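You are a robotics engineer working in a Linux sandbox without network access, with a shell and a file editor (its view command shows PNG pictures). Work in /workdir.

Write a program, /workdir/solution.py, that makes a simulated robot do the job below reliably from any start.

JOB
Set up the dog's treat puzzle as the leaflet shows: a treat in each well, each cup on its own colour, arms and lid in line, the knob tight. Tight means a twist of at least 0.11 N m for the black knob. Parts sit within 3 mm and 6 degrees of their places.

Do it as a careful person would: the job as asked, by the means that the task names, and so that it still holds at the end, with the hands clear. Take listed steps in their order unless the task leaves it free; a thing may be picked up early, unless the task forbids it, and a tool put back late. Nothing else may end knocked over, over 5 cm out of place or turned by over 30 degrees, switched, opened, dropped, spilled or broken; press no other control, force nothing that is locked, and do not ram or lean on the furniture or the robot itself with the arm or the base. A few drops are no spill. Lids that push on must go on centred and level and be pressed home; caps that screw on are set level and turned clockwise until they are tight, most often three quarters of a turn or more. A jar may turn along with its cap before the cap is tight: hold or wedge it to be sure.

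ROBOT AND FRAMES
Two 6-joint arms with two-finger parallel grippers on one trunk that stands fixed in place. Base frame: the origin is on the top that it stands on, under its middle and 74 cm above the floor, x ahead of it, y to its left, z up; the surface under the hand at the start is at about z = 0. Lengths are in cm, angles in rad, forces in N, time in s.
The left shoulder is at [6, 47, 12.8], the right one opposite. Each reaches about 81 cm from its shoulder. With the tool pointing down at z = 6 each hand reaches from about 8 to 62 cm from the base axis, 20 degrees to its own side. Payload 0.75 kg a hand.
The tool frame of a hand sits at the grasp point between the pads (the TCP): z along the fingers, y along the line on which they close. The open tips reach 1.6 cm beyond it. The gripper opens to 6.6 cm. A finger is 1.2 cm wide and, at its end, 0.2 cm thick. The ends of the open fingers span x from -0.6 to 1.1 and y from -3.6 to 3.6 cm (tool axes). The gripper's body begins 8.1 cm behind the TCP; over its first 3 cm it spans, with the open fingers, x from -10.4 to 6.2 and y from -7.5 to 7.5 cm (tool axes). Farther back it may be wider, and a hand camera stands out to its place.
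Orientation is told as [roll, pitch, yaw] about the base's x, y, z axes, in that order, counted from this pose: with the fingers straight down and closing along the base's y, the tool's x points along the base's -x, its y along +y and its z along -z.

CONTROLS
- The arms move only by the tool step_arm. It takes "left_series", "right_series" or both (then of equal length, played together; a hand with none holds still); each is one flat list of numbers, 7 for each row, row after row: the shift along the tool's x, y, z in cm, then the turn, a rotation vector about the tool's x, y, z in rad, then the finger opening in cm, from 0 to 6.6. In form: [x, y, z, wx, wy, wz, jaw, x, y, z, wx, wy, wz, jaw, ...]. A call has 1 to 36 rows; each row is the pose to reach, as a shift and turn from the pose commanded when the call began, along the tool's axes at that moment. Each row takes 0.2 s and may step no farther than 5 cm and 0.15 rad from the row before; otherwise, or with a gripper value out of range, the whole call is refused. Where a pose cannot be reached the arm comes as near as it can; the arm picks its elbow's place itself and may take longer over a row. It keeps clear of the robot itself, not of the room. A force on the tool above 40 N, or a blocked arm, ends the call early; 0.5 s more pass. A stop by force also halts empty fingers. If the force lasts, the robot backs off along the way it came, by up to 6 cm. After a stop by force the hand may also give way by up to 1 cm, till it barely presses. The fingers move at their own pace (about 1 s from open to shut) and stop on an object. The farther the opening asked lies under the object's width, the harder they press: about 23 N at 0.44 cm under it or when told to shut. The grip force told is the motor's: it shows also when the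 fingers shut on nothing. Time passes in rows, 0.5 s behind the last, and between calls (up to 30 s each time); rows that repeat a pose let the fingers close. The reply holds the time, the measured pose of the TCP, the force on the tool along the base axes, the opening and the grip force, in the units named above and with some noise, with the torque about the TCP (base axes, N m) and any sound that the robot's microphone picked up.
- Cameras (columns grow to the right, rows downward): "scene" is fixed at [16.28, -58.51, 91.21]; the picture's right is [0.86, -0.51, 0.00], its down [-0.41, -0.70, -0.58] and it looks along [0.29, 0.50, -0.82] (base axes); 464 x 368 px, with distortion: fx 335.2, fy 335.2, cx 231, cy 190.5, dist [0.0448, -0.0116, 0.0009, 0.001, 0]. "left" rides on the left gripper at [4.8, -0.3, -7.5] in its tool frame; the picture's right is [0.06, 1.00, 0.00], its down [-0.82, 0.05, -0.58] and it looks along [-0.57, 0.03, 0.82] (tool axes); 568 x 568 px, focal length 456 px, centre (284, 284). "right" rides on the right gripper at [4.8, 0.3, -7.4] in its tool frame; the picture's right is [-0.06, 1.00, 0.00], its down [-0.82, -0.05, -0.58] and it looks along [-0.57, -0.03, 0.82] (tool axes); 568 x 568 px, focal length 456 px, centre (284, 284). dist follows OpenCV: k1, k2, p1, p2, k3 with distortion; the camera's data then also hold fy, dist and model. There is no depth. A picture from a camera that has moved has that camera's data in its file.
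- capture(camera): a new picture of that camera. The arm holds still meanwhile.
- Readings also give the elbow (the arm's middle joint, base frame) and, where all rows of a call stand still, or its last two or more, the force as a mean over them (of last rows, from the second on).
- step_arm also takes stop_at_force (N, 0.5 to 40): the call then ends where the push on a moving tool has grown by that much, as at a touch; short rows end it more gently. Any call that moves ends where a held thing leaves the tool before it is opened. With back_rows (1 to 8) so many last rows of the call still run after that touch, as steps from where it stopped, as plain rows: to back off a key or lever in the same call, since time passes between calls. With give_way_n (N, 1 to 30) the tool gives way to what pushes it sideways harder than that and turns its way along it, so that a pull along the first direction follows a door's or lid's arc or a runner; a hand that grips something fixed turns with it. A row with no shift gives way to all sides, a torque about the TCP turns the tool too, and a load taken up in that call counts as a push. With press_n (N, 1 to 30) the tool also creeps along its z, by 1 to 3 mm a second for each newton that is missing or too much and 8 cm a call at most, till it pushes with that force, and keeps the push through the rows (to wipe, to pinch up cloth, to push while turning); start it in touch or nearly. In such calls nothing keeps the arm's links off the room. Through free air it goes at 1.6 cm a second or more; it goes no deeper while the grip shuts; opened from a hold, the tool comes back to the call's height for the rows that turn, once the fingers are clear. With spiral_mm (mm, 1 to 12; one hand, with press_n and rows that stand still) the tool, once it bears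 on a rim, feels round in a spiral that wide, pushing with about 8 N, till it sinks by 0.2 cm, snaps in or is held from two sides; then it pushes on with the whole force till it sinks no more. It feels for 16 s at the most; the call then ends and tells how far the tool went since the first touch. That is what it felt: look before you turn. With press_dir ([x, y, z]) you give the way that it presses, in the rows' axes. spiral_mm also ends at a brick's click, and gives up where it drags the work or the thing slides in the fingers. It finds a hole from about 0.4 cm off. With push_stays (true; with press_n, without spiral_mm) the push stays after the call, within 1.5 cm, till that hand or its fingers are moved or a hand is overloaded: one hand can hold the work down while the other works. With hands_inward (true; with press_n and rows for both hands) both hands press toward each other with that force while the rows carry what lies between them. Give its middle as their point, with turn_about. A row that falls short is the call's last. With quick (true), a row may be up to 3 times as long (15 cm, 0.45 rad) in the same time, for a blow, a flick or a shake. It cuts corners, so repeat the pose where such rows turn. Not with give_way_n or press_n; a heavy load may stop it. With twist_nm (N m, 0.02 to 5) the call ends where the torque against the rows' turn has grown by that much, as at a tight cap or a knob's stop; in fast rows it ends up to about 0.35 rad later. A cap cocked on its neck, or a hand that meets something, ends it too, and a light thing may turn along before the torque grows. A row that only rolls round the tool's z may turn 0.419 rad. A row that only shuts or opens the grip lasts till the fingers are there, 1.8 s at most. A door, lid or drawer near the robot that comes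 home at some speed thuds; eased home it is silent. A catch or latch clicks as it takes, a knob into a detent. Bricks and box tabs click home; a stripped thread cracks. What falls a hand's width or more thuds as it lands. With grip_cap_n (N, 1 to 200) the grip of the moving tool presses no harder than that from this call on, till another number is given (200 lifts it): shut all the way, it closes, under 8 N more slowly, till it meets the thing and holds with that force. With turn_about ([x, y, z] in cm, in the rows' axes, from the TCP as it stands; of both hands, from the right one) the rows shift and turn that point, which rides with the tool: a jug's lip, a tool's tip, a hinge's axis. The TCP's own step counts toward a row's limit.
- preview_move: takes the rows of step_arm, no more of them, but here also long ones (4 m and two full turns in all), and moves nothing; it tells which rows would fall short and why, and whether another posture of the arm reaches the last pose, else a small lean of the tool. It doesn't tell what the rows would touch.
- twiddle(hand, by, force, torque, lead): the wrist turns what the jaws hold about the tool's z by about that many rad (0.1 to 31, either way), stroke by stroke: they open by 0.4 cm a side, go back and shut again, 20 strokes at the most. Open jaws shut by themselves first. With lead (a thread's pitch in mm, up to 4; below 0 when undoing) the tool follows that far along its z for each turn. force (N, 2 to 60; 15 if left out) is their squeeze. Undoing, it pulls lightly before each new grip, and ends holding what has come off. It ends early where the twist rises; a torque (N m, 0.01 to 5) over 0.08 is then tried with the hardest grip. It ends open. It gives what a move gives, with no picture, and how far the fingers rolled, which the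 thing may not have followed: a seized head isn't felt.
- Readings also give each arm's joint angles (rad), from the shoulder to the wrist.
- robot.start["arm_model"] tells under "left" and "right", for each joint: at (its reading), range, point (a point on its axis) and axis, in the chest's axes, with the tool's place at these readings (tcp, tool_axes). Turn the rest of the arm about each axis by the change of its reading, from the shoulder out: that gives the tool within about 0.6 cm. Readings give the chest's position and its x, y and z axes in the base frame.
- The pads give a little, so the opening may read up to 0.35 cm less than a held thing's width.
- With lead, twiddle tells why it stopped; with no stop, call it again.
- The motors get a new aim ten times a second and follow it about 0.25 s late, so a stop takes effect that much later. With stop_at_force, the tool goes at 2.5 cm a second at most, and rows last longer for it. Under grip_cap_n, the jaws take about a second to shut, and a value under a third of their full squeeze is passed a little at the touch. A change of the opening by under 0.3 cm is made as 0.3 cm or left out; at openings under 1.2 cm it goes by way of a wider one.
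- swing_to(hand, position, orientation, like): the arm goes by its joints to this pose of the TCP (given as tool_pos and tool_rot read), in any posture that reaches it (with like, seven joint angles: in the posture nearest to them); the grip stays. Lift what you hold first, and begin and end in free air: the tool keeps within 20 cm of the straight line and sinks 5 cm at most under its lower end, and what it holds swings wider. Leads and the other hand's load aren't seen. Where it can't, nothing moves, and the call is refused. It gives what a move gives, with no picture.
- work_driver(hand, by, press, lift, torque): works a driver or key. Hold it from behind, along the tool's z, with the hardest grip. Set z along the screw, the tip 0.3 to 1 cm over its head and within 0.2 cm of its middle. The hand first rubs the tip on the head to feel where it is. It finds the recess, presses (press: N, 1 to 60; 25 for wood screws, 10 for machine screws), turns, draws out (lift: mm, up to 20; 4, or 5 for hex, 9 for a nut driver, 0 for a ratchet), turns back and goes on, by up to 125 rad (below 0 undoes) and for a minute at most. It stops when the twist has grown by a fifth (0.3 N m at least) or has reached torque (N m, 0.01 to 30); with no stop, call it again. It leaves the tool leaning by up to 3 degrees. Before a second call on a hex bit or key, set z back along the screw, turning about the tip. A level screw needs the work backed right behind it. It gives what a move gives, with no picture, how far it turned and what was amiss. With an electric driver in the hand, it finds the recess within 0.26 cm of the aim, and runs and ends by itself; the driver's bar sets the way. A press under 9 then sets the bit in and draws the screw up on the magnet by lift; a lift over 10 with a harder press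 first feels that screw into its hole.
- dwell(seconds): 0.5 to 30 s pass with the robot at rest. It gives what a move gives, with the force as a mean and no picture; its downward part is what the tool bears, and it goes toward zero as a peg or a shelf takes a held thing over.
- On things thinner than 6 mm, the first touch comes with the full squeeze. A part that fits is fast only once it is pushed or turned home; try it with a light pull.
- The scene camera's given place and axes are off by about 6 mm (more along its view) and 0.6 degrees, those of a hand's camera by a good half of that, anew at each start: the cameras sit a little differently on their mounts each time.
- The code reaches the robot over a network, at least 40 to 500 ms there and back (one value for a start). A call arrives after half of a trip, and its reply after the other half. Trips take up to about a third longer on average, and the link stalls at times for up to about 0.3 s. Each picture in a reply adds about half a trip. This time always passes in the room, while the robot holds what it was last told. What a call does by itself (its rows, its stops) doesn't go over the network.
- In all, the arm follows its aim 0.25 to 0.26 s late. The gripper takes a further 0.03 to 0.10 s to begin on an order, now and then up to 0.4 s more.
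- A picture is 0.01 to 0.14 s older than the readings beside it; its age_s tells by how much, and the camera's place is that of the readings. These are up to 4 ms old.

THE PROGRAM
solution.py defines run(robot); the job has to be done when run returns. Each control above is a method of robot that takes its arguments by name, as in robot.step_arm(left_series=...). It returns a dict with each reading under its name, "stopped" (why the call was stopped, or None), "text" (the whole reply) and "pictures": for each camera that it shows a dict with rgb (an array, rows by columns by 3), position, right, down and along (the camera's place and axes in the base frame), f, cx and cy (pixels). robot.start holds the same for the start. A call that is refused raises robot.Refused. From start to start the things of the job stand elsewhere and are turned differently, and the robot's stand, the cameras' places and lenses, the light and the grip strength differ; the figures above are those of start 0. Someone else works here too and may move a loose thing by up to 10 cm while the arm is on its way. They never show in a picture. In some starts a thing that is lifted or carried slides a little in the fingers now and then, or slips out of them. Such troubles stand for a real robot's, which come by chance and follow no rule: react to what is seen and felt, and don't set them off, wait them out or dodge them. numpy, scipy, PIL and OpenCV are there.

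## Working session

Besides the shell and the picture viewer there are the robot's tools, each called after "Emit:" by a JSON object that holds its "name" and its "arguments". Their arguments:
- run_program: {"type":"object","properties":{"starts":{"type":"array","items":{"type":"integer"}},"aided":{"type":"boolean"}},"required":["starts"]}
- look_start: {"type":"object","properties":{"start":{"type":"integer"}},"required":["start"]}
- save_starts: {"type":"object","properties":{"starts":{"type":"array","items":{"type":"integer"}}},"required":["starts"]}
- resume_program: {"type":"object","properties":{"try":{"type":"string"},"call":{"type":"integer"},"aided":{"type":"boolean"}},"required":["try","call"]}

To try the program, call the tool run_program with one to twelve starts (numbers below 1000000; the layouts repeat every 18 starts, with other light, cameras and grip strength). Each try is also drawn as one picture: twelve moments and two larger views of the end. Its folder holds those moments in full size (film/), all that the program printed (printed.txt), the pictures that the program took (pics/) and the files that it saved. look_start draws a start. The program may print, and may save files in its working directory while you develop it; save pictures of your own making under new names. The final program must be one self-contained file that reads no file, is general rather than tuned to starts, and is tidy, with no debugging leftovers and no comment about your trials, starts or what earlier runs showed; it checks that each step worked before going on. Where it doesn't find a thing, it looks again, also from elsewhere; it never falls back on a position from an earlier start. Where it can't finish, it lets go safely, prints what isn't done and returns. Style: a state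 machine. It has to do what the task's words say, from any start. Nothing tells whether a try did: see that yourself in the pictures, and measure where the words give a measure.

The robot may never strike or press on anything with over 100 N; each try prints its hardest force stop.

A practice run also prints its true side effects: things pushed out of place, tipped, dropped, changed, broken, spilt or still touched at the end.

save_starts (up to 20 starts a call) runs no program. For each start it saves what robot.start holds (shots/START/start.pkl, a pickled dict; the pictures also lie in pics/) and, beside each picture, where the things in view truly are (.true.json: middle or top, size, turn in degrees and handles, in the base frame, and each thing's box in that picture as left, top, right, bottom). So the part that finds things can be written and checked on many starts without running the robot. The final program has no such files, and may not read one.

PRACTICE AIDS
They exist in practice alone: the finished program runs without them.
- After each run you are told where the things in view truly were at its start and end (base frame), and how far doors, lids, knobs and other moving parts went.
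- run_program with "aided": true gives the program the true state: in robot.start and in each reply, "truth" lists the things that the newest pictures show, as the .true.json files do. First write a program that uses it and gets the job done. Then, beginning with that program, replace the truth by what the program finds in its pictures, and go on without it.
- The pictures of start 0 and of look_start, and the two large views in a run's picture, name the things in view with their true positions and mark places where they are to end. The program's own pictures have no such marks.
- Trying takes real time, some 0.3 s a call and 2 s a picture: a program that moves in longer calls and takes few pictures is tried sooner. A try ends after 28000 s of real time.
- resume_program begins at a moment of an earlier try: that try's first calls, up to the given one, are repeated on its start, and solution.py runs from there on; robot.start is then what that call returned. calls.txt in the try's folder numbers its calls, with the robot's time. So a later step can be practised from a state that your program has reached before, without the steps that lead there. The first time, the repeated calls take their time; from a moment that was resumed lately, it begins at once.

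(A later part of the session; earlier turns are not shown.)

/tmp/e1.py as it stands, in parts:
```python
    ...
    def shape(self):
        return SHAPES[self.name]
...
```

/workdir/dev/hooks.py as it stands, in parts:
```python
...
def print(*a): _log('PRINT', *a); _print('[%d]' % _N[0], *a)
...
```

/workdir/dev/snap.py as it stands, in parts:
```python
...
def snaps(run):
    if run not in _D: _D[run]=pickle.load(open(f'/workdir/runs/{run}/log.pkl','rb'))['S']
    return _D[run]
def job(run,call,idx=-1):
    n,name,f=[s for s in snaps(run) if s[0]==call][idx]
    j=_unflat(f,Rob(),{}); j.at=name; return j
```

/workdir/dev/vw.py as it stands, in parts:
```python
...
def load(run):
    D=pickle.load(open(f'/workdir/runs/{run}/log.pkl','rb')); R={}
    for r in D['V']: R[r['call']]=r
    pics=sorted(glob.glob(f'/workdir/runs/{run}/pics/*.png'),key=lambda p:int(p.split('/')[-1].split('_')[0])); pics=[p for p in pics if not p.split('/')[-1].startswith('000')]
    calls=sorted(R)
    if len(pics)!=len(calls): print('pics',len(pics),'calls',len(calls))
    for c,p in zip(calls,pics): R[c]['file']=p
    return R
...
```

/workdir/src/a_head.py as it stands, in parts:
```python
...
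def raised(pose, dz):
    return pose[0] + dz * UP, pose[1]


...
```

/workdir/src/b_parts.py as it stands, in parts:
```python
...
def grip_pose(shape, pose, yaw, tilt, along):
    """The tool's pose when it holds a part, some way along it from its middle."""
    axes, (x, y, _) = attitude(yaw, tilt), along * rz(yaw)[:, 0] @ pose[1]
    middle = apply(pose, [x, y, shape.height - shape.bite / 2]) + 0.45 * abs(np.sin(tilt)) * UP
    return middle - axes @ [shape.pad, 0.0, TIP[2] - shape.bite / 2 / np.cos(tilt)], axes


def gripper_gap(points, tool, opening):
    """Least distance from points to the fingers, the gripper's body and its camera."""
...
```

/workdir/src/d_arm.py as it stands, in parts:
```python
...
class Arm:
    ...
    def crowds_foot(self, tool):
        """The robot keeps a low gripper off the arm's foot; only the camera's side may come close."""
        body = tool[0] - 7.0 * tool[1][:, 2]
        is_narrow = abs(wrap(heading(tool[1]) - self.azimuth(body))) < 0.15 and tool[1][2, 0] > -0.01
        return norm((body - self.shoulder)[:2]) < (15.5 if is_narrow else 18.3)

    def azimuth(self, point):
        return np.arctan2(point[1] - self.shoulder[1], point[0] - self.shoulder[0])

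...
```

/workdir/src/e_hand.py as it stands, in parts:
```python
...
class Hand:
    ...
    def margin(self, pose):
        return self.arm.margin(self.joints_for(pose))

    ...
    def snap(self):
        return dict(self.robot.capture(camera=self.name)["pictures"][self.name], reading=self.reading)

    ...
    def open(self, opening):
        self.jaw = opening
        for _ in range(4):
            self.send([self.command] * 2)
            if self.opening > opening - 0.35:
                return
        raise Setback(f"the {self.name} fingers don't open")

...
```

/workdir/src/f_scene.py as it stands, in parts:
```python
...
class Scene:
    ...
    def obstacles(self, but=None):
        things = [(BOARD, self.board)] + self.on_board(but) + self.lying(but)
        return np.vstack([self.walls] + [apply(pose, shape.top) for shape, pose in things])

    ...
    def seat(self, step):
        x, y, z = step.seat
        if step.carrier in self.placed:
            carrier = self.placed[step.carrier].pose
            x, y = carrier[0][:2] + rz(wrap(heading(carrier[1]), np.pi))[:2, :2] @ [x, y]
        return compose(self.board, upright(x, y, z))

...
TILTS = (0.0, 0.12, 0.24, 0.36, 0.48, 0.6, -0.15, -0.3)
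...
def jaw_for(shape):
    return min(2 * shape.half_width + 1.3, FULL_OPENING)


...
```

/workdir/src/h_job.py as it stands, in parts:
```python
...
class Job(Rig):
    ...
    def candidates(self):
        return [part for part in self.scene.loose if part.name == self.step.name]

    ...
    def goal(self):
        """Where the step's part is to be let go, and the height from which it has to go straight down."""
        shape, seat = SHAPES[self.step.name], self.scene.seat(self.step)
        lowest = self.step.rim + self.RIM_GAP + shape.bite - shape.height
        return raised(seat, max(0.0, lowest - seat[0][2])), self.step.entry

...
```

```bash
cd /workdir; cat dev/vw.py; cat dev/at.py; python3 dev/vw.py 030_start108 283 285 280 292
```

```text
"""vw.py RUN call[:crop] ... -> dev/v.png with the fits drawn"""
import pickle,sys,glob,numpy as np,cv2
exec(''.join(open('/workdir/src/'+f).read() for f in ('a_head.py','b_parts.py','c_vision.py')))
np.set_printoptions(precision=2,suppress=True,linewidth=200)
ALL={**SHAPES,'board':BOARD,'sunk':SUNK_TREAT,**{n+'/'+str(i):s for n,l in TIPPED.items() for i,s in enumerate(l)}}
def load(run):
    D=pickle.load(open(f'/workdir/runs/{run}/log.pkl','rb')); R={}
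    for r in D['V']: R[r['call']]=r
    pics=sorted(glob.glob(f'/workdir/runs/{run}/pics/*.png'),key=lambda p:int(p.split('/')[-1].split('_')[0])); pics=[p for p in pics if not p.split('/')[-1].startswith('000')]
    calls=sorted(R)
    if len(pics)!=len(calls): print('pics',len(pics),'calls',len(calls))
    for c,p in zip(calls,pics): R[c]['file']=p
    return R
def mk(r):
    pic=dict(r['pic'],rgb=cv2.imread(r['file'])[...,::-1].copy())
    v=View(pic,r['gains'],r['reading'],r['tool'],r['camera']); v.hide_fingers(r['opening']); v.rgb=pic['rgb']; return v
def draw(v,fits,crop=None,size=380,label='',marks=True):
    x0,y0,w=crop or (0,0,568); k=size/w
    im=cv2.resize(np.ascontiguousarray(v.rgb[y0:y0+w,x0:x0+w,::-1]),(size,size),interpolation=cv2.INTER_CUBIC if k>1 else cv2.INTER_AREA)
    for name,pose,match,seen,cam in fits if marks else []:
        if name is None: continue
        v.camera=cam
        for pts,n,col,_ in model_edges(v,ALL[name],pose):
            for u in (v.project(pts)+.5-[x0,y0])*k: cv2.circle(im,(int(u[0]),int(u[1])),1,(0,255,0) if match>.6 else (255,0,255),-1)
    cv2.putText(im,label,(3,13),0,.45,(255,255,255),3); cv2.putText(im,label,(3,13),0,.45,(0,0,200),1); return im
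def sheet(ims,n=4,out='/workdir/dev/v.png'):
    n=min(n,len(ims)); ims=ims+[ims[0]*0]*(-len(ims)%n)
    cv2.imwrite(out,np.vstack([np.hstack(ims[i:i+n]) for i in range(0,len(ims),n)]))
if __name__=='__main__':
    R=load(sys.argv[1]); ims=[]
    if len(sys.argv)==2:
        for c,r in R.items(): print(c,r['hand'],r['tool'][0],[(f[0],round(f[2],2)) for f in r['fits']][-3:])
        sys.exit()
    for a in sys.argv[2:]:
        marks=not a.endswith('-'); a=a.rstrip('-')
        c,*crop=a.split(':'); r=R[int(c)]; crop=[int(x) for x in crop[0].split(',')] if crop else None
        ims.append(draw(mk(r),r['fits'],crop,label=c+' '+' '.join('%s %.2f'%((f[0] or '')[:5],f[2]) for f in r['fits'][-3:]),marks=marks))
    sheet(ims)
def diag(v,shape,pose,crop=None,size=500,label='',hidden=None):
    x0,y0,w=crop or (0,0,568); k=size/w
    im=cv2.resize(np.ascontiguousarray(v.rgb[y0:y0+w,x0:x0+w,::-1]),(size,size),interpolation=cv2.INTER_CUBIC if k>1 else cv2.INTER_AREA)
    for pts,n,col,_ in model_edges(v,shape,pose):
        uv=v.project(pts); off,seen,ok=edge_offsets(v,uv,n,col,3,True,hidden)
        for u,o,s,f in zip((uv+.5-[x0,y0])*k,off,seen,ok):
            if s: cv2.circle(im,(int(u[0]),int(u[1])),2,(255,0,255) if not f else (0,255,0) if abs(o)<1.3 else (0,255,255) if o>0 else (255,128,0),-1)
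    cv2.putText(im,label,(3,13),0,.45,(0,0,200),1); return im
import sys; sys.path.insert(0,'/workdir/dev')
from vw import *
ims=[]
def add(run,lo,n,p,w):
    R=load(run)
    for c in [c for c in R if c>=lo][:n]:
        v=mk(R[c]); u=v.project(np.array(p,float)).astype(int); ww=min(568,int(w*v.focal/norm(v.camera[0]-p)))
        ims.append(draw(v,[],(int(np.clip(u[0]-ww//2,0,568-ww)),int(np.clip(u[1]-ww//2,0,568-ww)),ww),250,run[-2:]+' '+str(c)))
if __name__=='__main__':
    add('029_start5',335,3,(40.4,31.7,1.4),7); add('029_start5',368,3,(40.8,.4,3.8),7)
    add('029_start14',54,1,(54.8,44.5,.5),12); add('029_start14',90,1,(32.3,33.5,3),12)
    add('029_start0',98,2,(33.7,-1.5,4),20)
    sheet(ims,5)
```

View /workdir/dev/v.png

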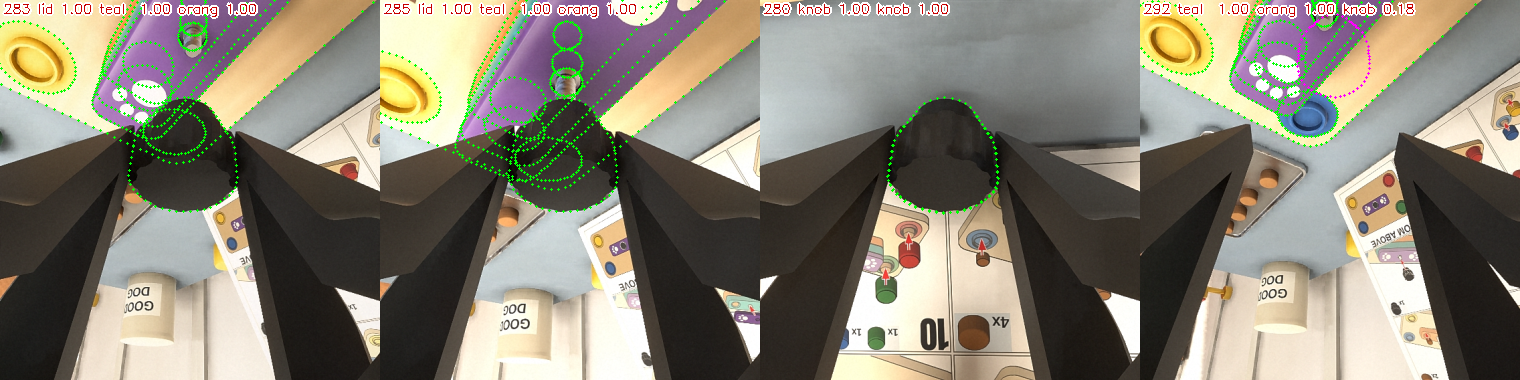

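```bash
cd /workdir; awk '$1>=330' runs/030_start107/log.txt | grep -v "inspect" | cut -c1-220 | tail -40; echo; awk '$1>=78 && $1<=110' runs/030_start103/log.txt | cut -c1-200; cat dev/snap.py; cat dev/hooks.py
```

```text
 330     swing -2.84 twist 0.07 [19.96  5.39 12.12]
 331     swing -3.34 twist 0.08 [19.98  5.47 12.1 ]
 332     swing -3.84 twist 0.09 [20.    5.51 12.09]
 333     swing -4.14 twist 0.08 [20.    5.52 12.09]
 334   jaw (5.4,) 5.41 calls 1 tips 10.48
 336     swing 1.66 twist -0.03 [19.74  5.54 11.99]
 336 GRIP_KNOB  left yaw 1.66 tilt 0.00 along 0.0 cost inf spot None
 337   board left OK seen 0.20 match 1.00 tw [-0.06  0.01  0.04] [ 0.1  0.2 -0.2] slack 0.022 strain 4 [20.01  5.53] 76.5
 338     nudge z 11.54 miss [ 0.03  0.03 -0.01] ang 0.3 
 338   settle n=1 [ 0.03  0.03 -0.01] bias [ -0.   2. -14. -12.   6.   2.]
 339   jaw (18.0,) 3.23 calls 1 tips 10.85
 339 TURN_KNOB  
 340     swing 1.16 twist 0.11 [20.12  5.53 12.44]
 341     swing 0.66 twist 0.08 [20.14  5.49 12.46]
 342     swing 0.16 twist 0.05 [20.15  5.46 12.45]
 343     swing -0.34 twist 0.07 [20.15  5.43 12.44]
 344     swing -0.84 twist 0.05 [20.13  5.41 12.44]
 345     swing -1.34 twist 0.40 [20.06  5.43 12.45]
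 346     felt 0.35
 347   jaw (5.4,) 5.44 calls 1 tips 10.81
 348 SEE_STACK  
 350   board left OK seen 0.49 match 1.00 tw [ 0.05 -0.18  0.06] [ 0.2 -0.1  0.4] slack 0.011 strain 7 [20.04  5.47] 76.8
 350 NEXT_STEP  
 350 LOCATE treat in the red well 
 350 PLAN  
 350 PRINT no hand can bring the treat in the red well
 351 PRINT Not done: treat in the red well; treat in the yellow well; treat in the blue well; treat in the green well; red cup on its colour; yellow cup on its colour; blue cup on its colour; green cup on its colour

  78     nudge z 1.90 miss [-0.07  0.05 -0.39] ang 0.5 T
  78 RELEASE  
  79   jaw (4.9,) 4.9 calls 1 tips 2.55
  80 CHECK  
  81   board left OK seen 0.27 match 1.00 tw [ 0.   -0.01  0.04] [ 0.  -0.   0.1] slack 0.012 strain 1 [36.93  0.7 ] 68.9
  81   inspect spacer seen 0.82 match 1.00 off [0.07 0.04 0.07] yaw 54.8 +-4.7
  81 NEXT_STEP  
  81 LOCATE orange arm on the post 
  81 PLAN  
  81 APPROACH  left yaw 4.08 tilt 0.24 along 0.0 cost 0.25 spot None
  84   refit orange arm seen 0.69 match 0.08 tw [0.1  0.16 0.04] [-0.   0.   3.2]
  84   adopt [('orange arm', [9.2, 24.4, 0.1], 'yaw 54 lean 0')]
  84 PLAN  
  84 APPROACH  left yaw 4.08 tilt 0.24 along 0.0 cost 0.19 spot None
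  87   refit orange arm seen 0.73 match 0.50 tw [-1.28  0.4  -0.01] [-0.   0.   0.1]
  87 PRINT the orange arm isn't where it was
  87 RECOVER  
  89 NEXT_STEP  
  89 LOCATE orange arm on the post 
  91   board left OK seen 0.33 match 1.00 tw [ 0.04 -0.22 -0.07] [ 0.  -0.2  0.1] slack 0.159 strain 2 [36.98  0.69] 68.8
  93   board left OK seen 0.85 match 0.95 tw [0.01 0.12 0.12] [0.1 0.1 0.1] slack 0.059 strain 3 [37.02  0.77] 68.8
  96   board left OK seen 0.00 match 0.00 tw [0. 0. 0.] [0. 0. 0.] slack 1000.000 strain 3 [37.02  0.77] 68.8
  98   board left OK seen 0.10 match 1.00 tw [ 0.09 -0.04 -0.02] [ 0.1  0.1 -0. ] slack 296.624 strain 0 [37.03  0.76] 68.8
 100   board left OK seen 0.00 match 0.00 tw [0. 0. 0.] [0. 0. 0.] slack 1000.000 strain 0 [37.03  0.76] 68.8
 102   board left OK seen 0.00 match 0.00 tw [0. 0. 0.] [0. 0. 0.] slack 1000.000 strain 0 [37.03  0.76] 68.8
 104   board left OK seen 0.19 match 1.00 tw [ 0.02 -0.11 -0.07] [0.1 0.1 0.1] slack 0.686 strain 1 [37.02  0.77] 68.8
 106   board left OK seen 0.79 match 1.00 tw [-0.01  0.01 -0.12] [-0.1  0.  -0.1] slack 0.032 strain 1 [37.    0.76] 68.8
 108   board left OK seen 0.31 match 1.00 tw [-0.02 -0.22 -0.11] [ 0.2 -0.2  0. ] slack 0.127 strain 1 [37.01  0.74] 68.8
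 110   board left OK seen 0.00 match 0.00 tw [0. 0. 0.] [0. 0. 0.] slack 1000.000 strain 1 [37.01  0.74] 68.8
import pickle,sys,glob
src=''.join(open(f).read() for f in sorted(glob.glob('/workdir/src/[a-z]_*.py')))
exec(src)
np.set_printoptions(precision=2,suppress=True,linewidth=200)
h=open('/workdir/dev/hooks.py').read(); exec(h[h.index('def _unflat'):h.index('def _wrap')])
class Rob: Refused=Exception
_D={}
def snaps(run):
    if run not in _D: _D[run]=pickle.load(open(f'/workdir/runs/{run}/log.pkl','rb'))['S']
    return _D[run]
def job(run,call,idx=-1):
    n,name,f=[s for s in snaps(run) if s[0]==call][idx]
    j=_unflat(f,Rob(),{}); j.at=name; return j


# ======== development hooks ========
import pickle as _pk, time as _tm, traceback as _tb
np.set_printoptions(precision=2, suppress=True, linewidth=200)
_L = []; _V = []; _T = {}; _N = [0]; _S = []
def _log(*a):
    _L.append('%4d ' % _N[0] + ' '.join(str(x) for x in a))
class _Rob:
    def __init__(s, r): s.r = r; s.start = r.start; s.Refused = r.Refused
    def __getattr__(s, n):
        f = getattr(s.r, n)
        def g(**k):
            out = f(**k); _N[0] += 1
            if n == 'capture': out['pictures'][k['camera']]['call'] = _N[0]
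            if out.get('truth'): _T['last'] = out['truth']
            if n not in ('capture', 'preview_move'):
                _T['time'] = out.get('time')
                t = out['text']; odd = [l for l in t.split('\n') if not l.startswith(('left joints', 'right joints')) and not l.startswith(('time', 'left_', 'right_', 'chest', 'truth')) and l.strip()]
                if odd: _log('   TEXT', n, ' / '.join(odd)[:400])
            elif n == 'preview_move' and 'every row is in reach' not in out: _log('   PREVIEW', out['text'][:300])
            return out
        return g
_ALL = {**SHAPES, 'board': BOARD, 'sunk': SUNK_TREAT, **{n + '/' + str(i): s for n, l in TIPPED.items() for i, s in enumerate(l)}}
def _sname(shape): return next((n for n, s in _ALL.items() if s.hull is shape.hull), None)
def _flat(o, memo):
    if id(o) in memo: return ('ref', id(o))
    if isinstance(o, (list, tuple)): return ('seq', type(o).__name__, [_flat(x, memo) for x in o])
    if isinstance(o, dict): return ('dict', [(_flat(k, memo), _flat(v, memo)) for k, v in o.items() if not (isinstance(k, str) and k == 'rgb')])
    if isinstance(o, _Rob): return ('robot',)
    if isinstance(o, Shape): return ('val', _sname(o))
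    if hasattr(o, '__self__'): return ('meth', _flat(o.__self__, memo), o.__name__)
    if type(o).__name__ in ('Job', 'Hand', 'Arm', 'Calibration', 'Scene', 'Part', 'Step', 'Stance', 'Friction'):
        memo[id(o)] = o; return ('obj', id(o), type(o).__name__, _flat(o.__dict__, memo))
    if isinstance(o, np.ndarray):
        if o.size > 3000: return ('val', _big.setdefault(o.tobytes(), o.copy()))
        return ('val', o.copy())
    return ('val', o)
_big = {}
def _unflat(f, robot, memo):
    _SH = {**SHAPES, **{n + '/' + str(i): s for n, l in TIPPED.items() for i, s in enumerate(l)}}
    k = f[0]
    if k == 'ref': return memo[f[1]]
    if k == 'seq': return {'list': list, 'tuple': tuple}[f[1]](_unflat(x, robot, memo) for x in f[2])
    if k == 'dict': return {_unflat(a, robot, memo): _unflat(b, robot, memo) for a, b in f[1]}
    if k == 'robot': return robot
    if k == 'meth': return getattr(_unflat(f[1], robot, memo), f[2])
    if k == 'obj':
        o = memo[f[1]] = object.__new__(globals()[f[2]]); o.__dict__.update(_unflat(f[3], robot, memo))
        if f[2] == 'Part': o.shape = _SH[o.__dict__.get('shape') or o.name]
        return o
    return f[1].copy() if isinstance(f[1], np.ndarray) else f[1]
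def _wrap(cls, name, after=None, before=None):
    if not hasattr(cls, name): return
    f = getattr(cls, name)
    def g(s, *a, **k):
        b = before(s, *a, **k) if before else None
        out = f(s, *a, **k)
        if after: after(s, out, b, *a, **k)
        return out
    g.__name__ = name; setattr(cls, name, g)
_J = []
class _Stop(BaseException): pass
def _state(name):
    def before(j):
        if name in _STOP and _S: raise _Stop
        if not _J: _J.append(j)
        if not _OFF: _S.append((_N[0], name, _flat(j, {})))
        st = j.stance
        _log(name.upper(), '%s %s' % (j.step.name, j.step.where) if name in ('locate', 'square') else '', ('%s yaw %.2f tilt %.2f along %.1f cost %.2f spot %s' % (st.hand.name, st.yaw, st.tilt, st.along, st.cost, j.spot and j.spot[0])) if name in ('approach', 'lower', 'grip_knob') else '')
    _wrap(Job, name, before=before)
_OFF = False
for _n in _STATES: _state(_n)
def _ff(f): return 'None' if f is None else 'seen %.2f match %.2f tw %s %s' % (f.seen, f.match, f.twist[:3], np.degrees(f.twist[3:]).round(1))
_F = []
_fs = fit_shape
def fit_shape(view, shape, *a, **k):
    f = _fs(view, shape, *a, **k); _F[:] = [f]
    if hasattr(view, 'rec'): view.rec['fits'].append((_sname(shape), f.pose, f.match, f.seen, view.camera))
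    return f
def _view(h, v, b, pic):
    v.rec = dict(call=pic.get('call'), hand=h.name, pic={k: x for k, x in pic.items() if k != 'rgb'}, gains=h.gains, reading=v.reading, tool=v.tool, camera=v.camera, opening=h.opening, fits=[], truth=_T.get('last')); _V.append(v.rec)
_wrap(Hand, 'view', _view)
_wrap(Hand, 'learn_camera', lambda h, o, b, p: _log('  camera', h.name, o, h.gains, h.mount_shift))
_wrap(Hand, 'settle', lambda h, o, b, pose, point, *a, **k: _log('  settle n=%d' % (_N[0] - b), apply(pose, point) - apply(h.tool, point), 'bias', (h.friction.state[:6] * 1000).round(0)), lambda h, *a, **k: _N[0])
_wrap(Hand, 'nudge', lambda h, o, b, pose, point, *a, **k: _log('    nudge', 'z %.2f' % apply(pose, point)[2], 'miss', apply(pose, point) - apply(h.tool, point), 'ang %.1f' % np.degrees(norm(rlog(pose[1].T @ h.tool[1]))), 'T' * bool(k.get('touching'))))
for _n in ('shut', 'open'): _wrap(Hand, _n, lambda h, o, b, *a, **k: _log('  jaw', a, h.opening, 'calls', _N[0] - b, 'tips %.2f' % tip_level(h.tool)), lambda *a: _N[0])
_wrap(Job, 'see_board', lambda j, o, b, *a, **k: _log('  board', a[0].name, 'OK' if o else 'FAIL', _ff(_F[0] if _F else None), 'slack %.3f' % _F[0].slack(10.) if _F else '', 'strain %.0f' % getattr(j.calibration, 'strain', -1), j.calibration.state[-3:-1], '%.1f' % np.degrees(j.calibration.state[-1])), lambda j, *a, **k: _F.clear())
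_wrap(Hand, 'measure_load', lambda h, o, b, *a, **k: _log('  load', 'seen %.2f match %.2f' % (o.seen, o.match), 'd', h.load.pose[0] - b[0], np.degrees(rlog(h.load.pose[1] @ b[1].T)).round(1), 'at', h.load.pose[0], 'open', h.opening), lambda h, *a, **k: h.load.pose)
_wrap(Job, 'inspect', lambda j, o, b, step, *a, **k: _log('  inspect', step.name, 'seen %.2f match %.2f' % (o.seen, o.match), 'off', compose(invert(j.scene.seat(step)), o.pose)[0], 'yaw %.1f +-%.1f' % (np.degrees(wrap(heading(o.pose[1]) - heading(j.scene.board[1]), np.pi)), np.degrees(max(o.information[5, 5], 1) ** -.5))))
_wrap(Scene, 'adopt', lambda s, o, b, sg: sg and len(sg) < 12 and _log('  adopt', [(_sname(p.shape), p.pose[0].round(1).tolist(), 'yaw %.0f lean %.0f' % (np.degrees(heading(p.pose[1])), np.degrees(lean(p.pose[1])))) for _, p in sg]))
_wrap(Job, 'refit', lambda j, o, b, *a: _log('  refit', _sname(o.shape), _ff(o)))
_wrap(Job, 'take_stock', lambda j, o, b: _log('  stock', [(p.name, p.pose[0].round(1).tolist()) for p in j.scene.loose], len(j.scene.walls)))
_wrap(Job, 'swing_round', lambda j, o, b, yaw: _log('    swing', '%.2f' % yaw, 'twist %.2f' % j.hand.twist, j.hand.tool[0]))
_wrap(Hand, 'feel_twist', lambda h, o, b: _log('    felt %.2f' % o))
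_print = print
def print(*a): _log('PRINT', *a); _print('[%d]' % _N[0], *a)
def _defaults(r):
    ri = Rig.__init__; Rig.__init__ = lambda s, r: None
    try: return Job(r).__dict__
    finally: Rig.__init__ = ri
def run(robot):
    r = _Rob(robot); t0 = _tm.time()
    try:
        if _RESUME:
            best = None
            for _run, _call in _RESUME:
                D = _pk.load(open('/workdir/runs/%s/log.pkl' % _run, 'rb'))
                for n, name, f in [s for s in D['S'] if s[0] == _call][-1 if not _AT else 0:]:
                    if _AT and name != _AT: continue
                    j = _unflat(f, r, {}); d = sum(norm(h.reading[0] - robot.start[h.name + '_tool_pos']) for h in j.hands)
                    if best is None or d < best[0]: best = d, j, n, name, _run
            d, j, n, name, _run = best; _print('resumed', _run, n, name, 'd %.2f' % d)
            for k, v in _defaults(r).items(): j.__dict__.setdefault(k, v)
            _N[0] = n; _sv = Job.survey; Job.survey = lambda s: (setattr(Job, 'survey', _sv), getattr(s, name))[1]
            _x = '/workdir/dev/extra.py'
            if _EXTRA: exec(_EXTRA, globals())
            j.run()
        else:
            if _EXTRA: exec(_EXTRA, globals())
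            Job(r).run()
    except _Stop: _print('stop')
    except Exception: _log(_tb.format_exc()); _print(_tb.format_exc()[-1500:])
    finally:
        open('log.txt', 'w').write('\n'.join(_L) + '\n'); _pk.dump(dict(V=_V, S=_S), open('log.pkl', 'wb'))
        _print('calls', _N[0], 'robot time', _T.get('time'), 'real %.0f' % (_tm.time() - t0))
```

```bash
cd /workdir; cat > /tmp/t.py <<'E'
exec(open('/workdir/dev/snap.py').read())
j=job('030_start107',350); print(j.at, j.step.where, j.scene.board, j.scene.seat(j.step))
j.part=j.candidates()[0]
obs=j.scene.obstacles(but=j.part)
pose,entry=j.goal(); print(pose,entry)
for h in j.hands:
  for tilt in TILTS:
    az=h.arm.azimuth(pose[0]); out=[]
    for k in range(-12,12):
        tool=grip_pose(j.part.shape,pose,az+k*np.pi/12,tilt,0)
        m=min(h.margin(tool),h.margin(raised(tool,entry+.8-pose[0][2])))
        out.append('%4.1f'%gripper_gap(obs,tool,jaw_for(j.part.shape)) if m>0.025 and not h.arm.crowds_foot(tool) else '   -')
    print(h.name[0],'%5.2f'%tilt,' '.join(out))
w=j.scene.walls[len(j.scene.ROBOT):]; print(len(w)); n=w[norm((w-pose[0])[:,:2],axis=1)<25]; print(n[:30])
print(j.scene.loose)
E
python3 /tmp/t.py | cut -c1-200 | head -70; python3 dev/vw.py 030_start103 84 87 91 93
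```

```text
plan in the red well (array([20.04,  5.47,  0.  ]), array([[ 0.23, -0.97,  0.  ],
       [ 0.97,  0.23,  0.  ],
       [ 0.  ,  0.  ,  1.  ]])) (array([23.44, -7.14,  2.3 ]), array([[ 0.23, -0.97,  0.  ],
       [ 0.97,  0.23,  0.  ],
       [ 0.  ,  0.  ,  1.  ]]))
(array([23.44, -7.14,  2.5 ]), array([[ 0.23, -0.97,  0.  ],
       [ 0.97,  0.23,  0.  ],
       [ 0.  ,  0.  ,  1.  ]])) 3.0
l  0.00    - -3.5 -3.7 -3.9 -3.8 -4.0 -5.2 -5.7 -6.2 -6.6 -6.8 -6.8 -6.8 -6.6 -6.2 -5.2 -4.3 -3.7 -4.0 -4.0 -3.8 -3.5 -2.7 -2.3
l  0.12    -    -    -    - -4.3 -3.9 -4.6 -5.0 -5.2 -5.2 -5.2 -5.1 -5.3 -5.3 -5.1 -4.8 -4.3 -3.8 -4.6 -4.8 -5.0    -    -    -
l  0.24    -    -    -    -    - -3.8 -4.3 -4.5 -4.5 -4.4 -3.9 -3.5 -4.0 -4.2 -4.3 -4.3 -4.1 -3.9 -5.0 -5.6    -    -    -    -
l  0.36    -    -    -    -    -    - -3.8 -3.8 -3.6 -3.2 -2.3 -1.9 -2.9 -3.4 -3.7 -3.9 -3.8 -4.0 -5.5    -    -    -    -    -
l  0.48    -    -    -    -    -    - -3.4 -3.0 -2.7 -1.7 -0.9 -1.1 -1.7 -2.5 -3.0 -3.3 -3.4 -4.1 -5.8    -    -    -    -    -
l  0.60    -    -    -    -    -    - -3.0 -2.2 -1.2 -0.4 -2.1 -1.5 -2.0 -1.8 -2.2 -2.5 -3.2 -4.1 -6.4    -    -    -    -    -
l -0.15    - -2.5 -2.9 -3.2 -3.4 -4.1 -5.8 -6.5    -    -    -    -    -    -    -    -    - -3.6 -3.4 -2.9 -2.6 -1.9 -1.6 -1.6
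l -0.30    - -2.0 -2.2 -2.5 -3.0 -4.1 -6.4    -    -    -    -    -    -    -    -    -    -    - -2.7 -2.3 -1.3 -0.4 -2.0 -1.9
r  0.00    - -6.8 -6.8 -6.6 -6.5 -6.1 -5.0 -4.1 -3.8 -4.1 -4.1 -3.9 -3.4 -2.5 -2.6 -3.2 -3.7 -3.9 -3.9 -3.8 -4.3 -5.2 -5.8 -6.2
r  0.12    - -5.3 -5.2 -5.3 -5.3 -5.2 -5.0 -4.1 -4.0 -4.5 -4.7 -4.9 -4.8 -4.6 -4.6 -4.8 -4.9 -4.8 -4.6 -4.1 -4.0 -4.8 -5.2 -5.3
r  0.24    - -3.7 -3.7 -4.1 -4.3 -4.3 -4.2 -4.0 -4.3 -5.2 -5.8 -6.2 -6.4 -6.5 -6.6 -6.6 -6.3 -6.0 -5.0 -4.1 -3.9 -4.4 -4.5 -4.5
r  0.36    - -2.1 -2.2 -2.9 -3.2 -3.6 -3.8 -3.8 -4.5 -5.9 -6.4 -6.7 -6.8 -6.9 -6.9 -6.8 -6.7 -6.1 -5.0 -4.1 -3.7 -3.7 -3.6 -3.4
r  0.48    - -0.7 -1.1 -2.0 -2.4 -3.0 -3.4 -3.6 -4.6 -6.3 -7.0 -6.8 -6.3 -5.9 -5.9 -6.3 -6.8 -6.6 -5.0 -4.1 -3.6 -3.3 -2.9 -2.5
r  0.60    - -2.1 -1.8 -1.9 -1.9 -2.3 -2.8 -3.3 -4.7 -6.8 -6.9 -6.4 -6.4 -6.4 -7.1 -6.7 -7.3 -6.6 -5.0 -4.1 -3.4 -3.0 -2.0 -1.0
r -0.15    - -6.7 -6.7 -6.6 -6.6 -6.4 -5.0 -4.1 -3.6 -3.3 -2.9 -2.5 -1.7 -1.6 -1.6 -2.0 -2.5 -3.0 -3.4 -3.5 -4.5 -6.0 -6.5 -6.6
r -0.30    - -6.0 -6.7 -6.3 -7.3 -6.6 -5.0 -4.1 -3.4 -2.5 -2.2 -1.0 -1.0 -1.9 -2.0 -2.0 -2.0 -2.3 -2.6 -3.2 -4.7 -6.6 -7.1 -6.4
6180
[[ 10. -14.   5.]
 [ 10. -13.   5.]
 [ 10. -12.   5.]
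 [ 10. -11.   5.]
 [ 11. -15.   5.]
 [ 11. -14.   8.]
 [ 11. -13.   8.]
 [ 11. -12.   8.]
 [ 11. -11.   8.]
 [ 12. -15.   8.]
 [ 12. -14.  11.]
 [ 12. -13.  11.]
 [ 12. -12.  11.]
 [ 12. -11.  11.]
 [ 13. -15.  11.]
 [ 13. -14.  14.]
 [ 13. -13.  14.]
 [ 13. -12.  14.]
 [ 13. -11.  14.]
 [ 14. -16.   5.]
 [ 14. -15.  14.]
 [ 14. -14.  17.]
 [ 14. -13.  17.]
 [ 14. -12.  17.]
 [ 14. -11.  17.]
 [ 15. -16.   8.]
 [ 15. -15.  17.]
 [ 15. -14.  20.]
 [ 15. -13.  20.]
 [ 15. -12.  20.]]
[Part(name='red cup', pose=(array([ 19.93, -24.42,  -0.04]), array([[ 0.01, -1.  , -0.  ],
       [ 1.  ,  0.01, -0.  ],
       [ 0.  , -0.  ,  1.  ]])), shape=Shape(colour='red', half_length=2.3, half_width=2.3, height=3.8, hull=array([[ 2.3 ,  0.  ,  0.  ],
       [ 2.28,  0.3 ,  0.  ],
       [ 2.22,  0.6 ,  0.  ],
       [ 2.12,  0.88,  0.  ],
       [ 1.99,  1.15,  0.  ],
       [ 1.82,  1.4 ,  0.  ],
       [ 1.63,  1.63,  0.  ],
       [ 1.4 ,  1.82,  0.  ],
       [ 1.15,  1.99,  0.  ],
       [ 0.88,  2.12,  0.  ],
       [ 0.6 ,  2.22,  0.  ],
       [ 0.3 ,  2.28,  0.  ],
       [ 0.  ,  2.3 ,  0.  ],
```

View /workdir/dev/v.png

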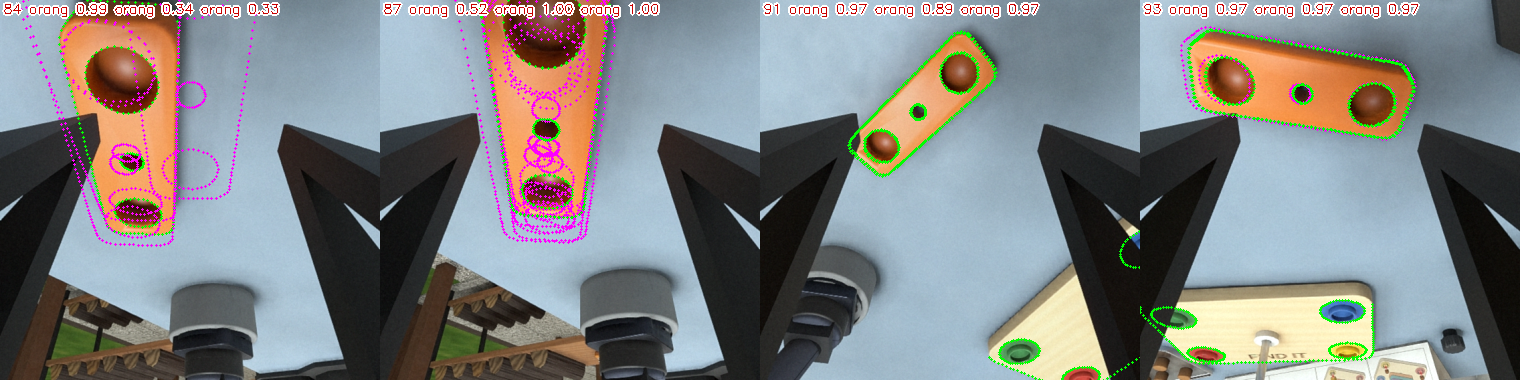

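```bash
cd /workdir; awk '$1>=497 && $1<=540' runs/030_start104/log.txt | grep -v "inspect" | cut -c1-150 | head -75; echo; awk '$1>=92 && $1<=104' runs/030_start109/log.txt | grep -v "inspect" | cut -c1-150;  echo; awk '$1>=584 && $1<=595' runs/030_start111/log.txt | grep -v "inspect" | cut -c1-150; echo;  awk '$1>=452 && $1<=470' runs/030_start109/log.txt | grep -v "inspect" | cut -c1-150
```

```text
 497 CHECK  
 498   board right OK seen 0.35 match 1.00 tw [-0.04  0.02  0.02] [ 0.1 -0.   0. ] slack 0.011 strain 1 [28.19  9.46] 165.4
 498 NEXT_STEP  
 498 LOCATE red cup on its colour 
 498 PLAN  
 498 APPROACH  right yaw 1.43 tilt 0.00 along 0.0 cost 0.33 spot [16. -3.  0.]
 502   refit red cup seen 1.00 match 0.92 tw [-0.15 -0.03  0.06] [ 0. -0.  0.]
 502 GRASP  
 503     nudge z 5.02 miss [-0.01 -0.01  0.07] ang 0.1 
 504   refit red cup seen 1.00 match 0.87 tw [-0.03 -0.06  0.02] [ 0. -0.  0.]
 505     nudge z 4.34 miss [0.13 0.02 0.11] ang 0.2 
 505   settle n=1 [0.13 0.02 0.11] bias [-1. -2.  1. -6. -1. -1.]
 506     nudge z 2.44 miss [-0.69 -0.04 -1.47] ang 2.1 
 507     nudge z 1.84 miss [-1.03 -0.07 -1.97] ang 3.0 
 508     nudge z 1.84 miss [-1.05 -0.06 -1.96] ang 3.2 
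 508 PRINT the right hand doesn't come to rest where it should
 508 RECOVER  
 510 NEXT_STEP  
 510 LOCATE red cup on its colour 
 510 PLAN  
 510 APPROACH  right yaw 1.43 tilt 0.00 along 0.0 cost 0.33 spot [16. -3.  0.]
 513   refit red cup seen 1.00 match 0.88 tw [ 0.39 -0.04  0.02] [ 0. -0.  0.]
 513 GRASP  
 514     nudge z 5.06 miss [ 0.06 -0.07  0.13] ang 0.3 
 515   refit red cup seen 1.00 match 0.87 tw [-0.08 -0.01 -0.01] [ 0. -0.  0.]
 516     nudge z 4.35 miss [ 0.03 -0.02  0.02] ang 0.4 
 516   settle n=1 [ 0.03 -0.02  0.02] bias [-1. -2.  3. -7. -3.  2.]
 517     nudge z 2.45 miss [-0.71  0.02 -1.43] ang 2.2 
 518     nudge z 1.85 miss [-1.01 -0.02 -1.89] ang 3.4 
 519     nudge z 1.85 miss [-1.   -0.01 -1.91] ang 3.3 
 519 PRINT the right hand doesn't come to rest where it should
 519 RECOVER  
 521 NEXT_STEP  
 521 LOCATE red cup on its colour 
 521 PLAN  
 521 APPROACH  right yaw 1.43 tilt 0.00 along 0.0 cost 0.33 spot [16. -3.  0.]
 524   refit red cup seen 1.00 match 0.92 tw [ 0.34 -0.01 -0.04] [ 0. -0. -0.]
 524 GRASP  
 525     nudge z 5.01 miss [0.04 0.14 0.14] ang 0.4 
 526   refit red cup seen 1.00 match 0.90 tw [ 0.03 -0.03  0.02] [ 0. -0.  0.]
 527     nudge z 4.34 miss [0.02 0.07 0.11] ang 0.4 
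 527   settle n=1 [0.02 0.07 0.11] bias [-3. -2.  3. -6. -1.  2.]
 528     nudge z 2.44 miss [-0.61 -0.01 -1.47] ang 2.0 
 529     nudge z 1.84 miss [-0.86 -0.06 -1.96] ang 3.0 
 530     nudge z 1.84 miss [-0.87 -0.04 -1.95] ang 3.1 
 530 PRINT the right hand doesn't come to rest where it should
 530 RECOVER  
 532 NEXT_STEP  
 532 LOCATE red cup on its colour 
 532 PLAN  
 532 APPROACH  right yaw 1.43 tilt 0.00 along 0.0 cost 0.40 spot [16. -3.  0.]
 535   refit red cup seen 1.00 match 0.92 tw [ 0.17 -0.03 -0.03] [ 0. -0. -0.]
 535 GRASP  
 536     nudge z 5.00 miss [ 0.08 -0.03  0.04] ang 0.5 
 537   refit red cup seen 1.00 match 0.90 tw [ 0.04 -0.01  0.12] [ 0. -0. -0.]
 538     nudge z 4.42 miss [ 0.06 -0.02  0.13] ang 0.0 
 538   settle n=1 [ 0.06 -0.02  0.13] bias [-3. -4.  3. -6. -4. -2.]
 539     nudge z 2.52 miss [ 0.07 -0.02  0.01] ang 0.1 
 540     nudge z 1.92 miss [-0.05 -0.03 -0.01] ang 0.1 
 540   settle n=1 [-0.05 -0.03 -0.01] bias [-3. -3.  2. -6. -3. -2.]

  92   load seen 0.67 match 1.00 d [ 0.01  0.01 -0.01] [-0.1  0.1 -0. ] at [0.53 0.   2.  ] open 4.75
  92   board left OK seen 0.16 match 1.00 tw [0.05 0.09 0.01] [ 0.   0.1 -0. ] slack 0.020 strain 1 [31.22 -3.58] 135.8
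  93 LOWER  left yaw 5.51 tilt 0.24 along 0.0 cost 0.08 spot None
  94     nudge z 11.60 miss [0.07 0.09 0.25] ang 0.6 
  95   load seen 0.67 match 1.00 d [-0.01 -0.    0.  ] [ 0.1 -0.   0. ] at [0.53 0.   2.01] open 4.75
  95   board left OK seen 0.06 match 1.00 tw [0.   0.01 0.02] [-0. -0. -0.] slack 0.067 strain 0 [31.22 -3.58] 135.8
  96     nudge z 10.75 miss [ 0.09 -0.1   0.26] ang 0.5 
  97     nudge z 10.75 miss [ 0.01 -0.1   0.39] ang 0.3 
  98     nudge z 10.75 miss [ 0.02 -0.13 -0.05] ang 0.5 
  99     nudge z 10.75 miss [-0.09  0.01 -0.15] ang 0.2 
 100     nudge z 10.75 miss [-0.08  0.06 -0.01] ang 0.3 
 101     nudge z 10.75 miss [ 0.05 -0.11  0.04] ang 0.7 
 102     nudge z 10.75 miss [ 0.1  -0.02  0.02] ang 0.9 
 103     nudge z 10.75 miss [ 0.17 -0.12  0.01] ang 1.0 
 103 PRINT the left hand doesn't come to rest where it should
 103 RECOVER  
 104 CARRY  

 584   load seen 0.73 match 0.98 d [ 0.01 -0.   -0.01] [-0. -0.  0.] at [0.47 0.02 3.37] open 4.58
 584   board right OK seen 0.17 match 1.00 tw [0.14 0.02 0.12] [ 0.  -0.1 -0.1] slack 0.022 strain 7 [34.08 -8.92] 11.7
 584 LOWER  right yaw 0.89 tilt 0.12 along 0.0 cost 0.99 spot None
 585     nudge z 5.20 miss [0.23 0.24 0.87] ang 1.9 
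 586   load seen 0.73 match 1.00 d [-0.    0.01 -0.  ] [-0.  0. -0.] at [0.47 0.03 3.37] open 4.58
 586   board right OK seen 0.19 match 1.00 tw [-0.06 -0.03  0.01] [-0.1  0.  -0.1] slack 0.022 strain 1 [34.04 -8.95] 11.7
 587     nudge z 4.35 miss [-0.15  0.44  0.01] ang 1.6 
 588     nudge z 4.35 miss [-0.07  0.23  0.1 ] ang 1.5 
 589     nudge z 4.35 miss [0.16 0.31 0.2 ] ang 2.0 
 590     nudge z 4.35 miss [-0.08 -0.28  0.05] ang 0.5 
 591     nudge z 4.35 miss [ 0.01  0.02 -0.51] ang 0.3 
 592     nudge z 4.35 miss [-0.13 -0.13 -0.55] ang 0.7 
 593     nudge z 4.35 miss [0.12 0.23 1.19] ang 1.0 
 594     nudge z 4.35 miss [-0.15 -0.29 -0.85] ang 1.1 
 594 PRINT the right hand doesn't come to rest where it should
 594 RECOVER  
 595 CARRY  

 452   jaw (3.1,) 3.14 calls 1 tips 3.26
 453 CHECK  
 454   board right OK seen 0.22 match 1.00 tw [-0.01 -0.   -0.06] [-0.1 -0.1 -0.1] slack 0.029 strain 2 [31.2  -3.61] 135.8
 454 NEXT_STEP  
 454 LOCATE treat in the green well 
 454 PLAN  
 454 APPROACH  right yaw 0.43 tilt 0.12 along 0.0 cost 0.00 spot None
 457   refit treat seen 1.00 match 1.00 tw [-0.06 -0.08 -0.01] [ 0. -0.  0.]
 457 GRASP  
 458     nudge z 3.23 miss [ 0.02 -0.16 -0.13] ang 1.1 
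 459   refit treat seen 1.00 match 0.00 tw [0. 0. 0.] [0. 0. 0.]
 459 PRINT the treat has moved
 459 RECOVER  
 461 NEXT_STEP  
 461 LOCATE treat in the green well 
 461 PLAN  
 461 APPROACH  right yaw 0.69 tilt 0.12 along 0.0 cost 0.07 spot None
 464   refit treat seen 1.00 match 0.00 tw [0. 0. 0.] [0. 0. 0.]
 464 PRINT the treat isn't where it was
 464 RECOVER  
 466 NEXT_STEP  
 466 LOCATE treat in the green well 
 468   board right OK seen 0.03 match 1.00 tw [0.01 0.05 0.01] [ 0.   0.  -0.1] slack 1000.000 strain 0 [31.22 -3.58] 135.9
 468   adopt [('treat', [42.9, -32.3, 0.2], 'yaw 21 lean 0')]
 468 PLAN  
 468 APPROACH  right yaw 0.38 tilt 0.12 along 0.0 cost 0.00 spot None
```

```bash
cd /workdir; python3 dev/vw.py 030_start104 502 504 515 537; cp dev/v.png dev/v1.png; python3 dev/vw.py 030_start109 457 459 464 468; python3 -c "
import cv2,numpy as np
cv2.imwrite('/workdir/dev/v.png',np.vstack([cv2.imread('/workdir/dev/v1.png'),cv2.imread('/workdir/dev/v.png')]))"; sed -n 498,512p runs/030_start104/calls.txt | cut -c1-200
```

```text
498 742.5 s capture
499 749.4 s step_arm
500 750.2 s step_arm
501 750.3 s preview_move
502 750.5 s capture
503 752.6 s step_arm
504 752.7 s capture
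505 753.9 s step_arm
506 755.3 s step_arm
507 756.9 s step_arm
508 758.6 s step_arm
509 759.8 s step_arm
510 762.6 s step_arm
511 765.3 s step_arm
512 765.4 s preview_move
```

View /workdir/dev/v.png

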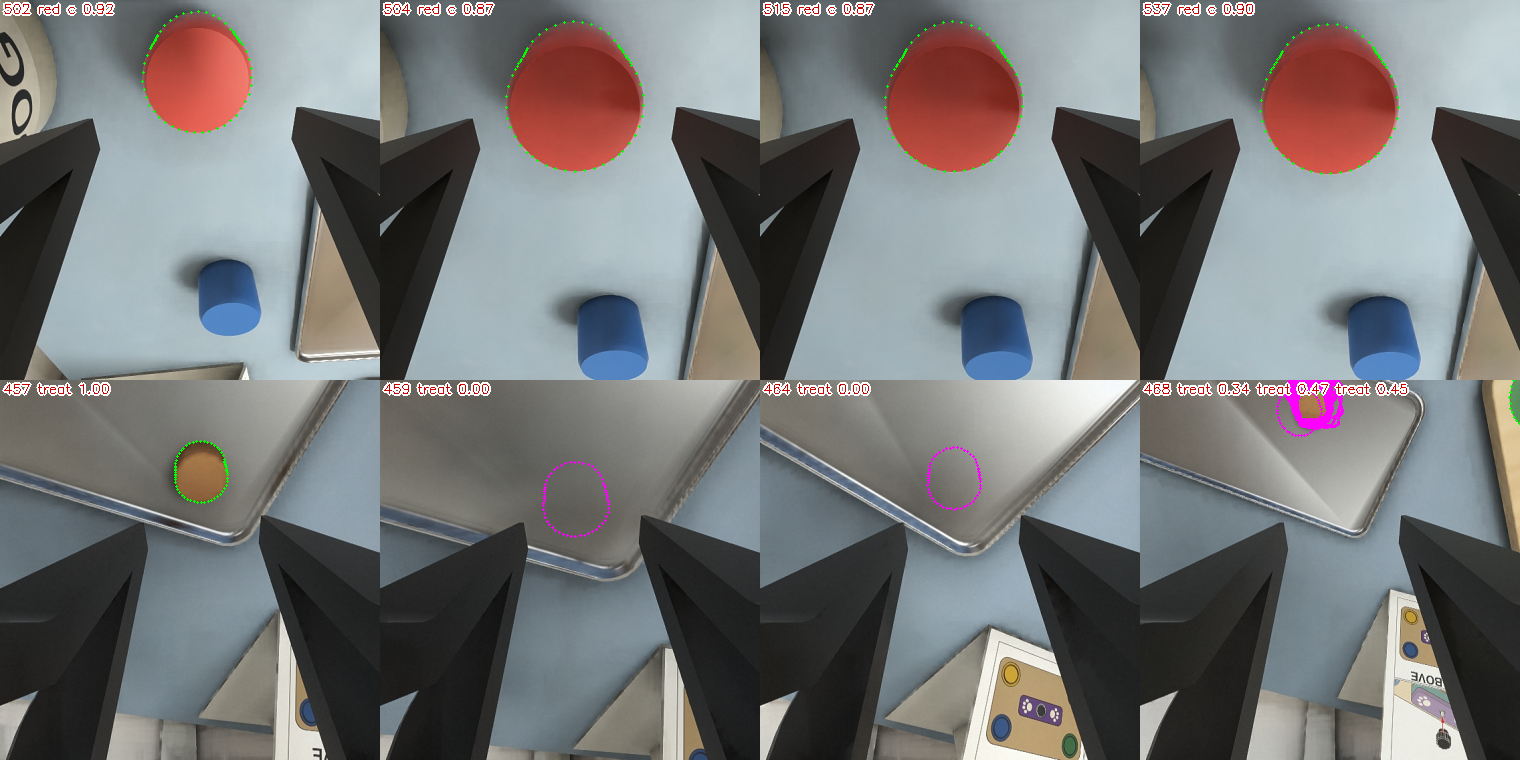

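```bash
cd /workdir; ls shots | head -30 | tr '\n' ' '; python3 - <<'E'
import json,glob
for s in range(18):
    T={}
    for f in glob.glob(f'/workdir/shots/{s}/pics/*.true.json')+glob.glob(f'/workdir/shots/{s}/*.true.json'):
        d=json.load(open(f))
        for t in (d if isinstance(d,list) else d.get('things',d)):
            T[t['name']]=t
    print(s,[(n,{k:v for k,v in t.items() if k not in('name','box')}) for n,t in T.items() if 'tin' in n or 'leaf' in n or 'card' in n])
E
cat > dev/walls.py <<'E'
exec(open('/workdir/dev/snap.py').read())
def paint(sc):
    H=np.zeros(sc.CELLS.shape[:2])
    for x,y,z in sc.walls[len(sc.ROBOT):]:
        i,k=int(round(x-sc.CELLS[0,0,0])),int(round(y+75)); H[i,k]=max(H[i,k],z)
    im=np.zeros((*H.shape,3),np.uint8); im[...,0]=np.where(sc.filled>0,60+120*sc.bare/np.maximum(sc.filled,1),0); im[...,2]=np.where(H>0,60+H*6,0); im[...,1]=(H>=12)*100
    return cv2.resize(im[::-1,::-1],None,fx=2.6,fy=2.6,interpolation=cv2.INTER_NEAREST)
if __name__=='__main__':
    ims=[]
    for r in sys.argv[1:]:
        S=snaps(r); c=[s[0] for s in S if s[1]=='locate'][0]; im=paint(job(r,c).scene); cv2.putText(im,r,(3,195),0,.45,(255,255,255),1); ims.append(im)
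    ims+=[ims[0]*0]*(-len(ims)%4)
    cv2.imwrite('/workdir/dev/v.png',np.vstack([np.hstack(ims[i:i+4]) for i in range(0,len(ims),4)]))
E
python3 dev/walls.py $(ls runs | grep ^030)
```

```text
0 1 10 11 12 13 14 15 16 17 2 3 4 5 6 7 8 9 0 []
1 []
2 []
3 []
4 []
5 []
6 []
7 []
8 []
9 []
10 []
11 []
12 []
13 []
14 []
15 []
16 []
17 []
```

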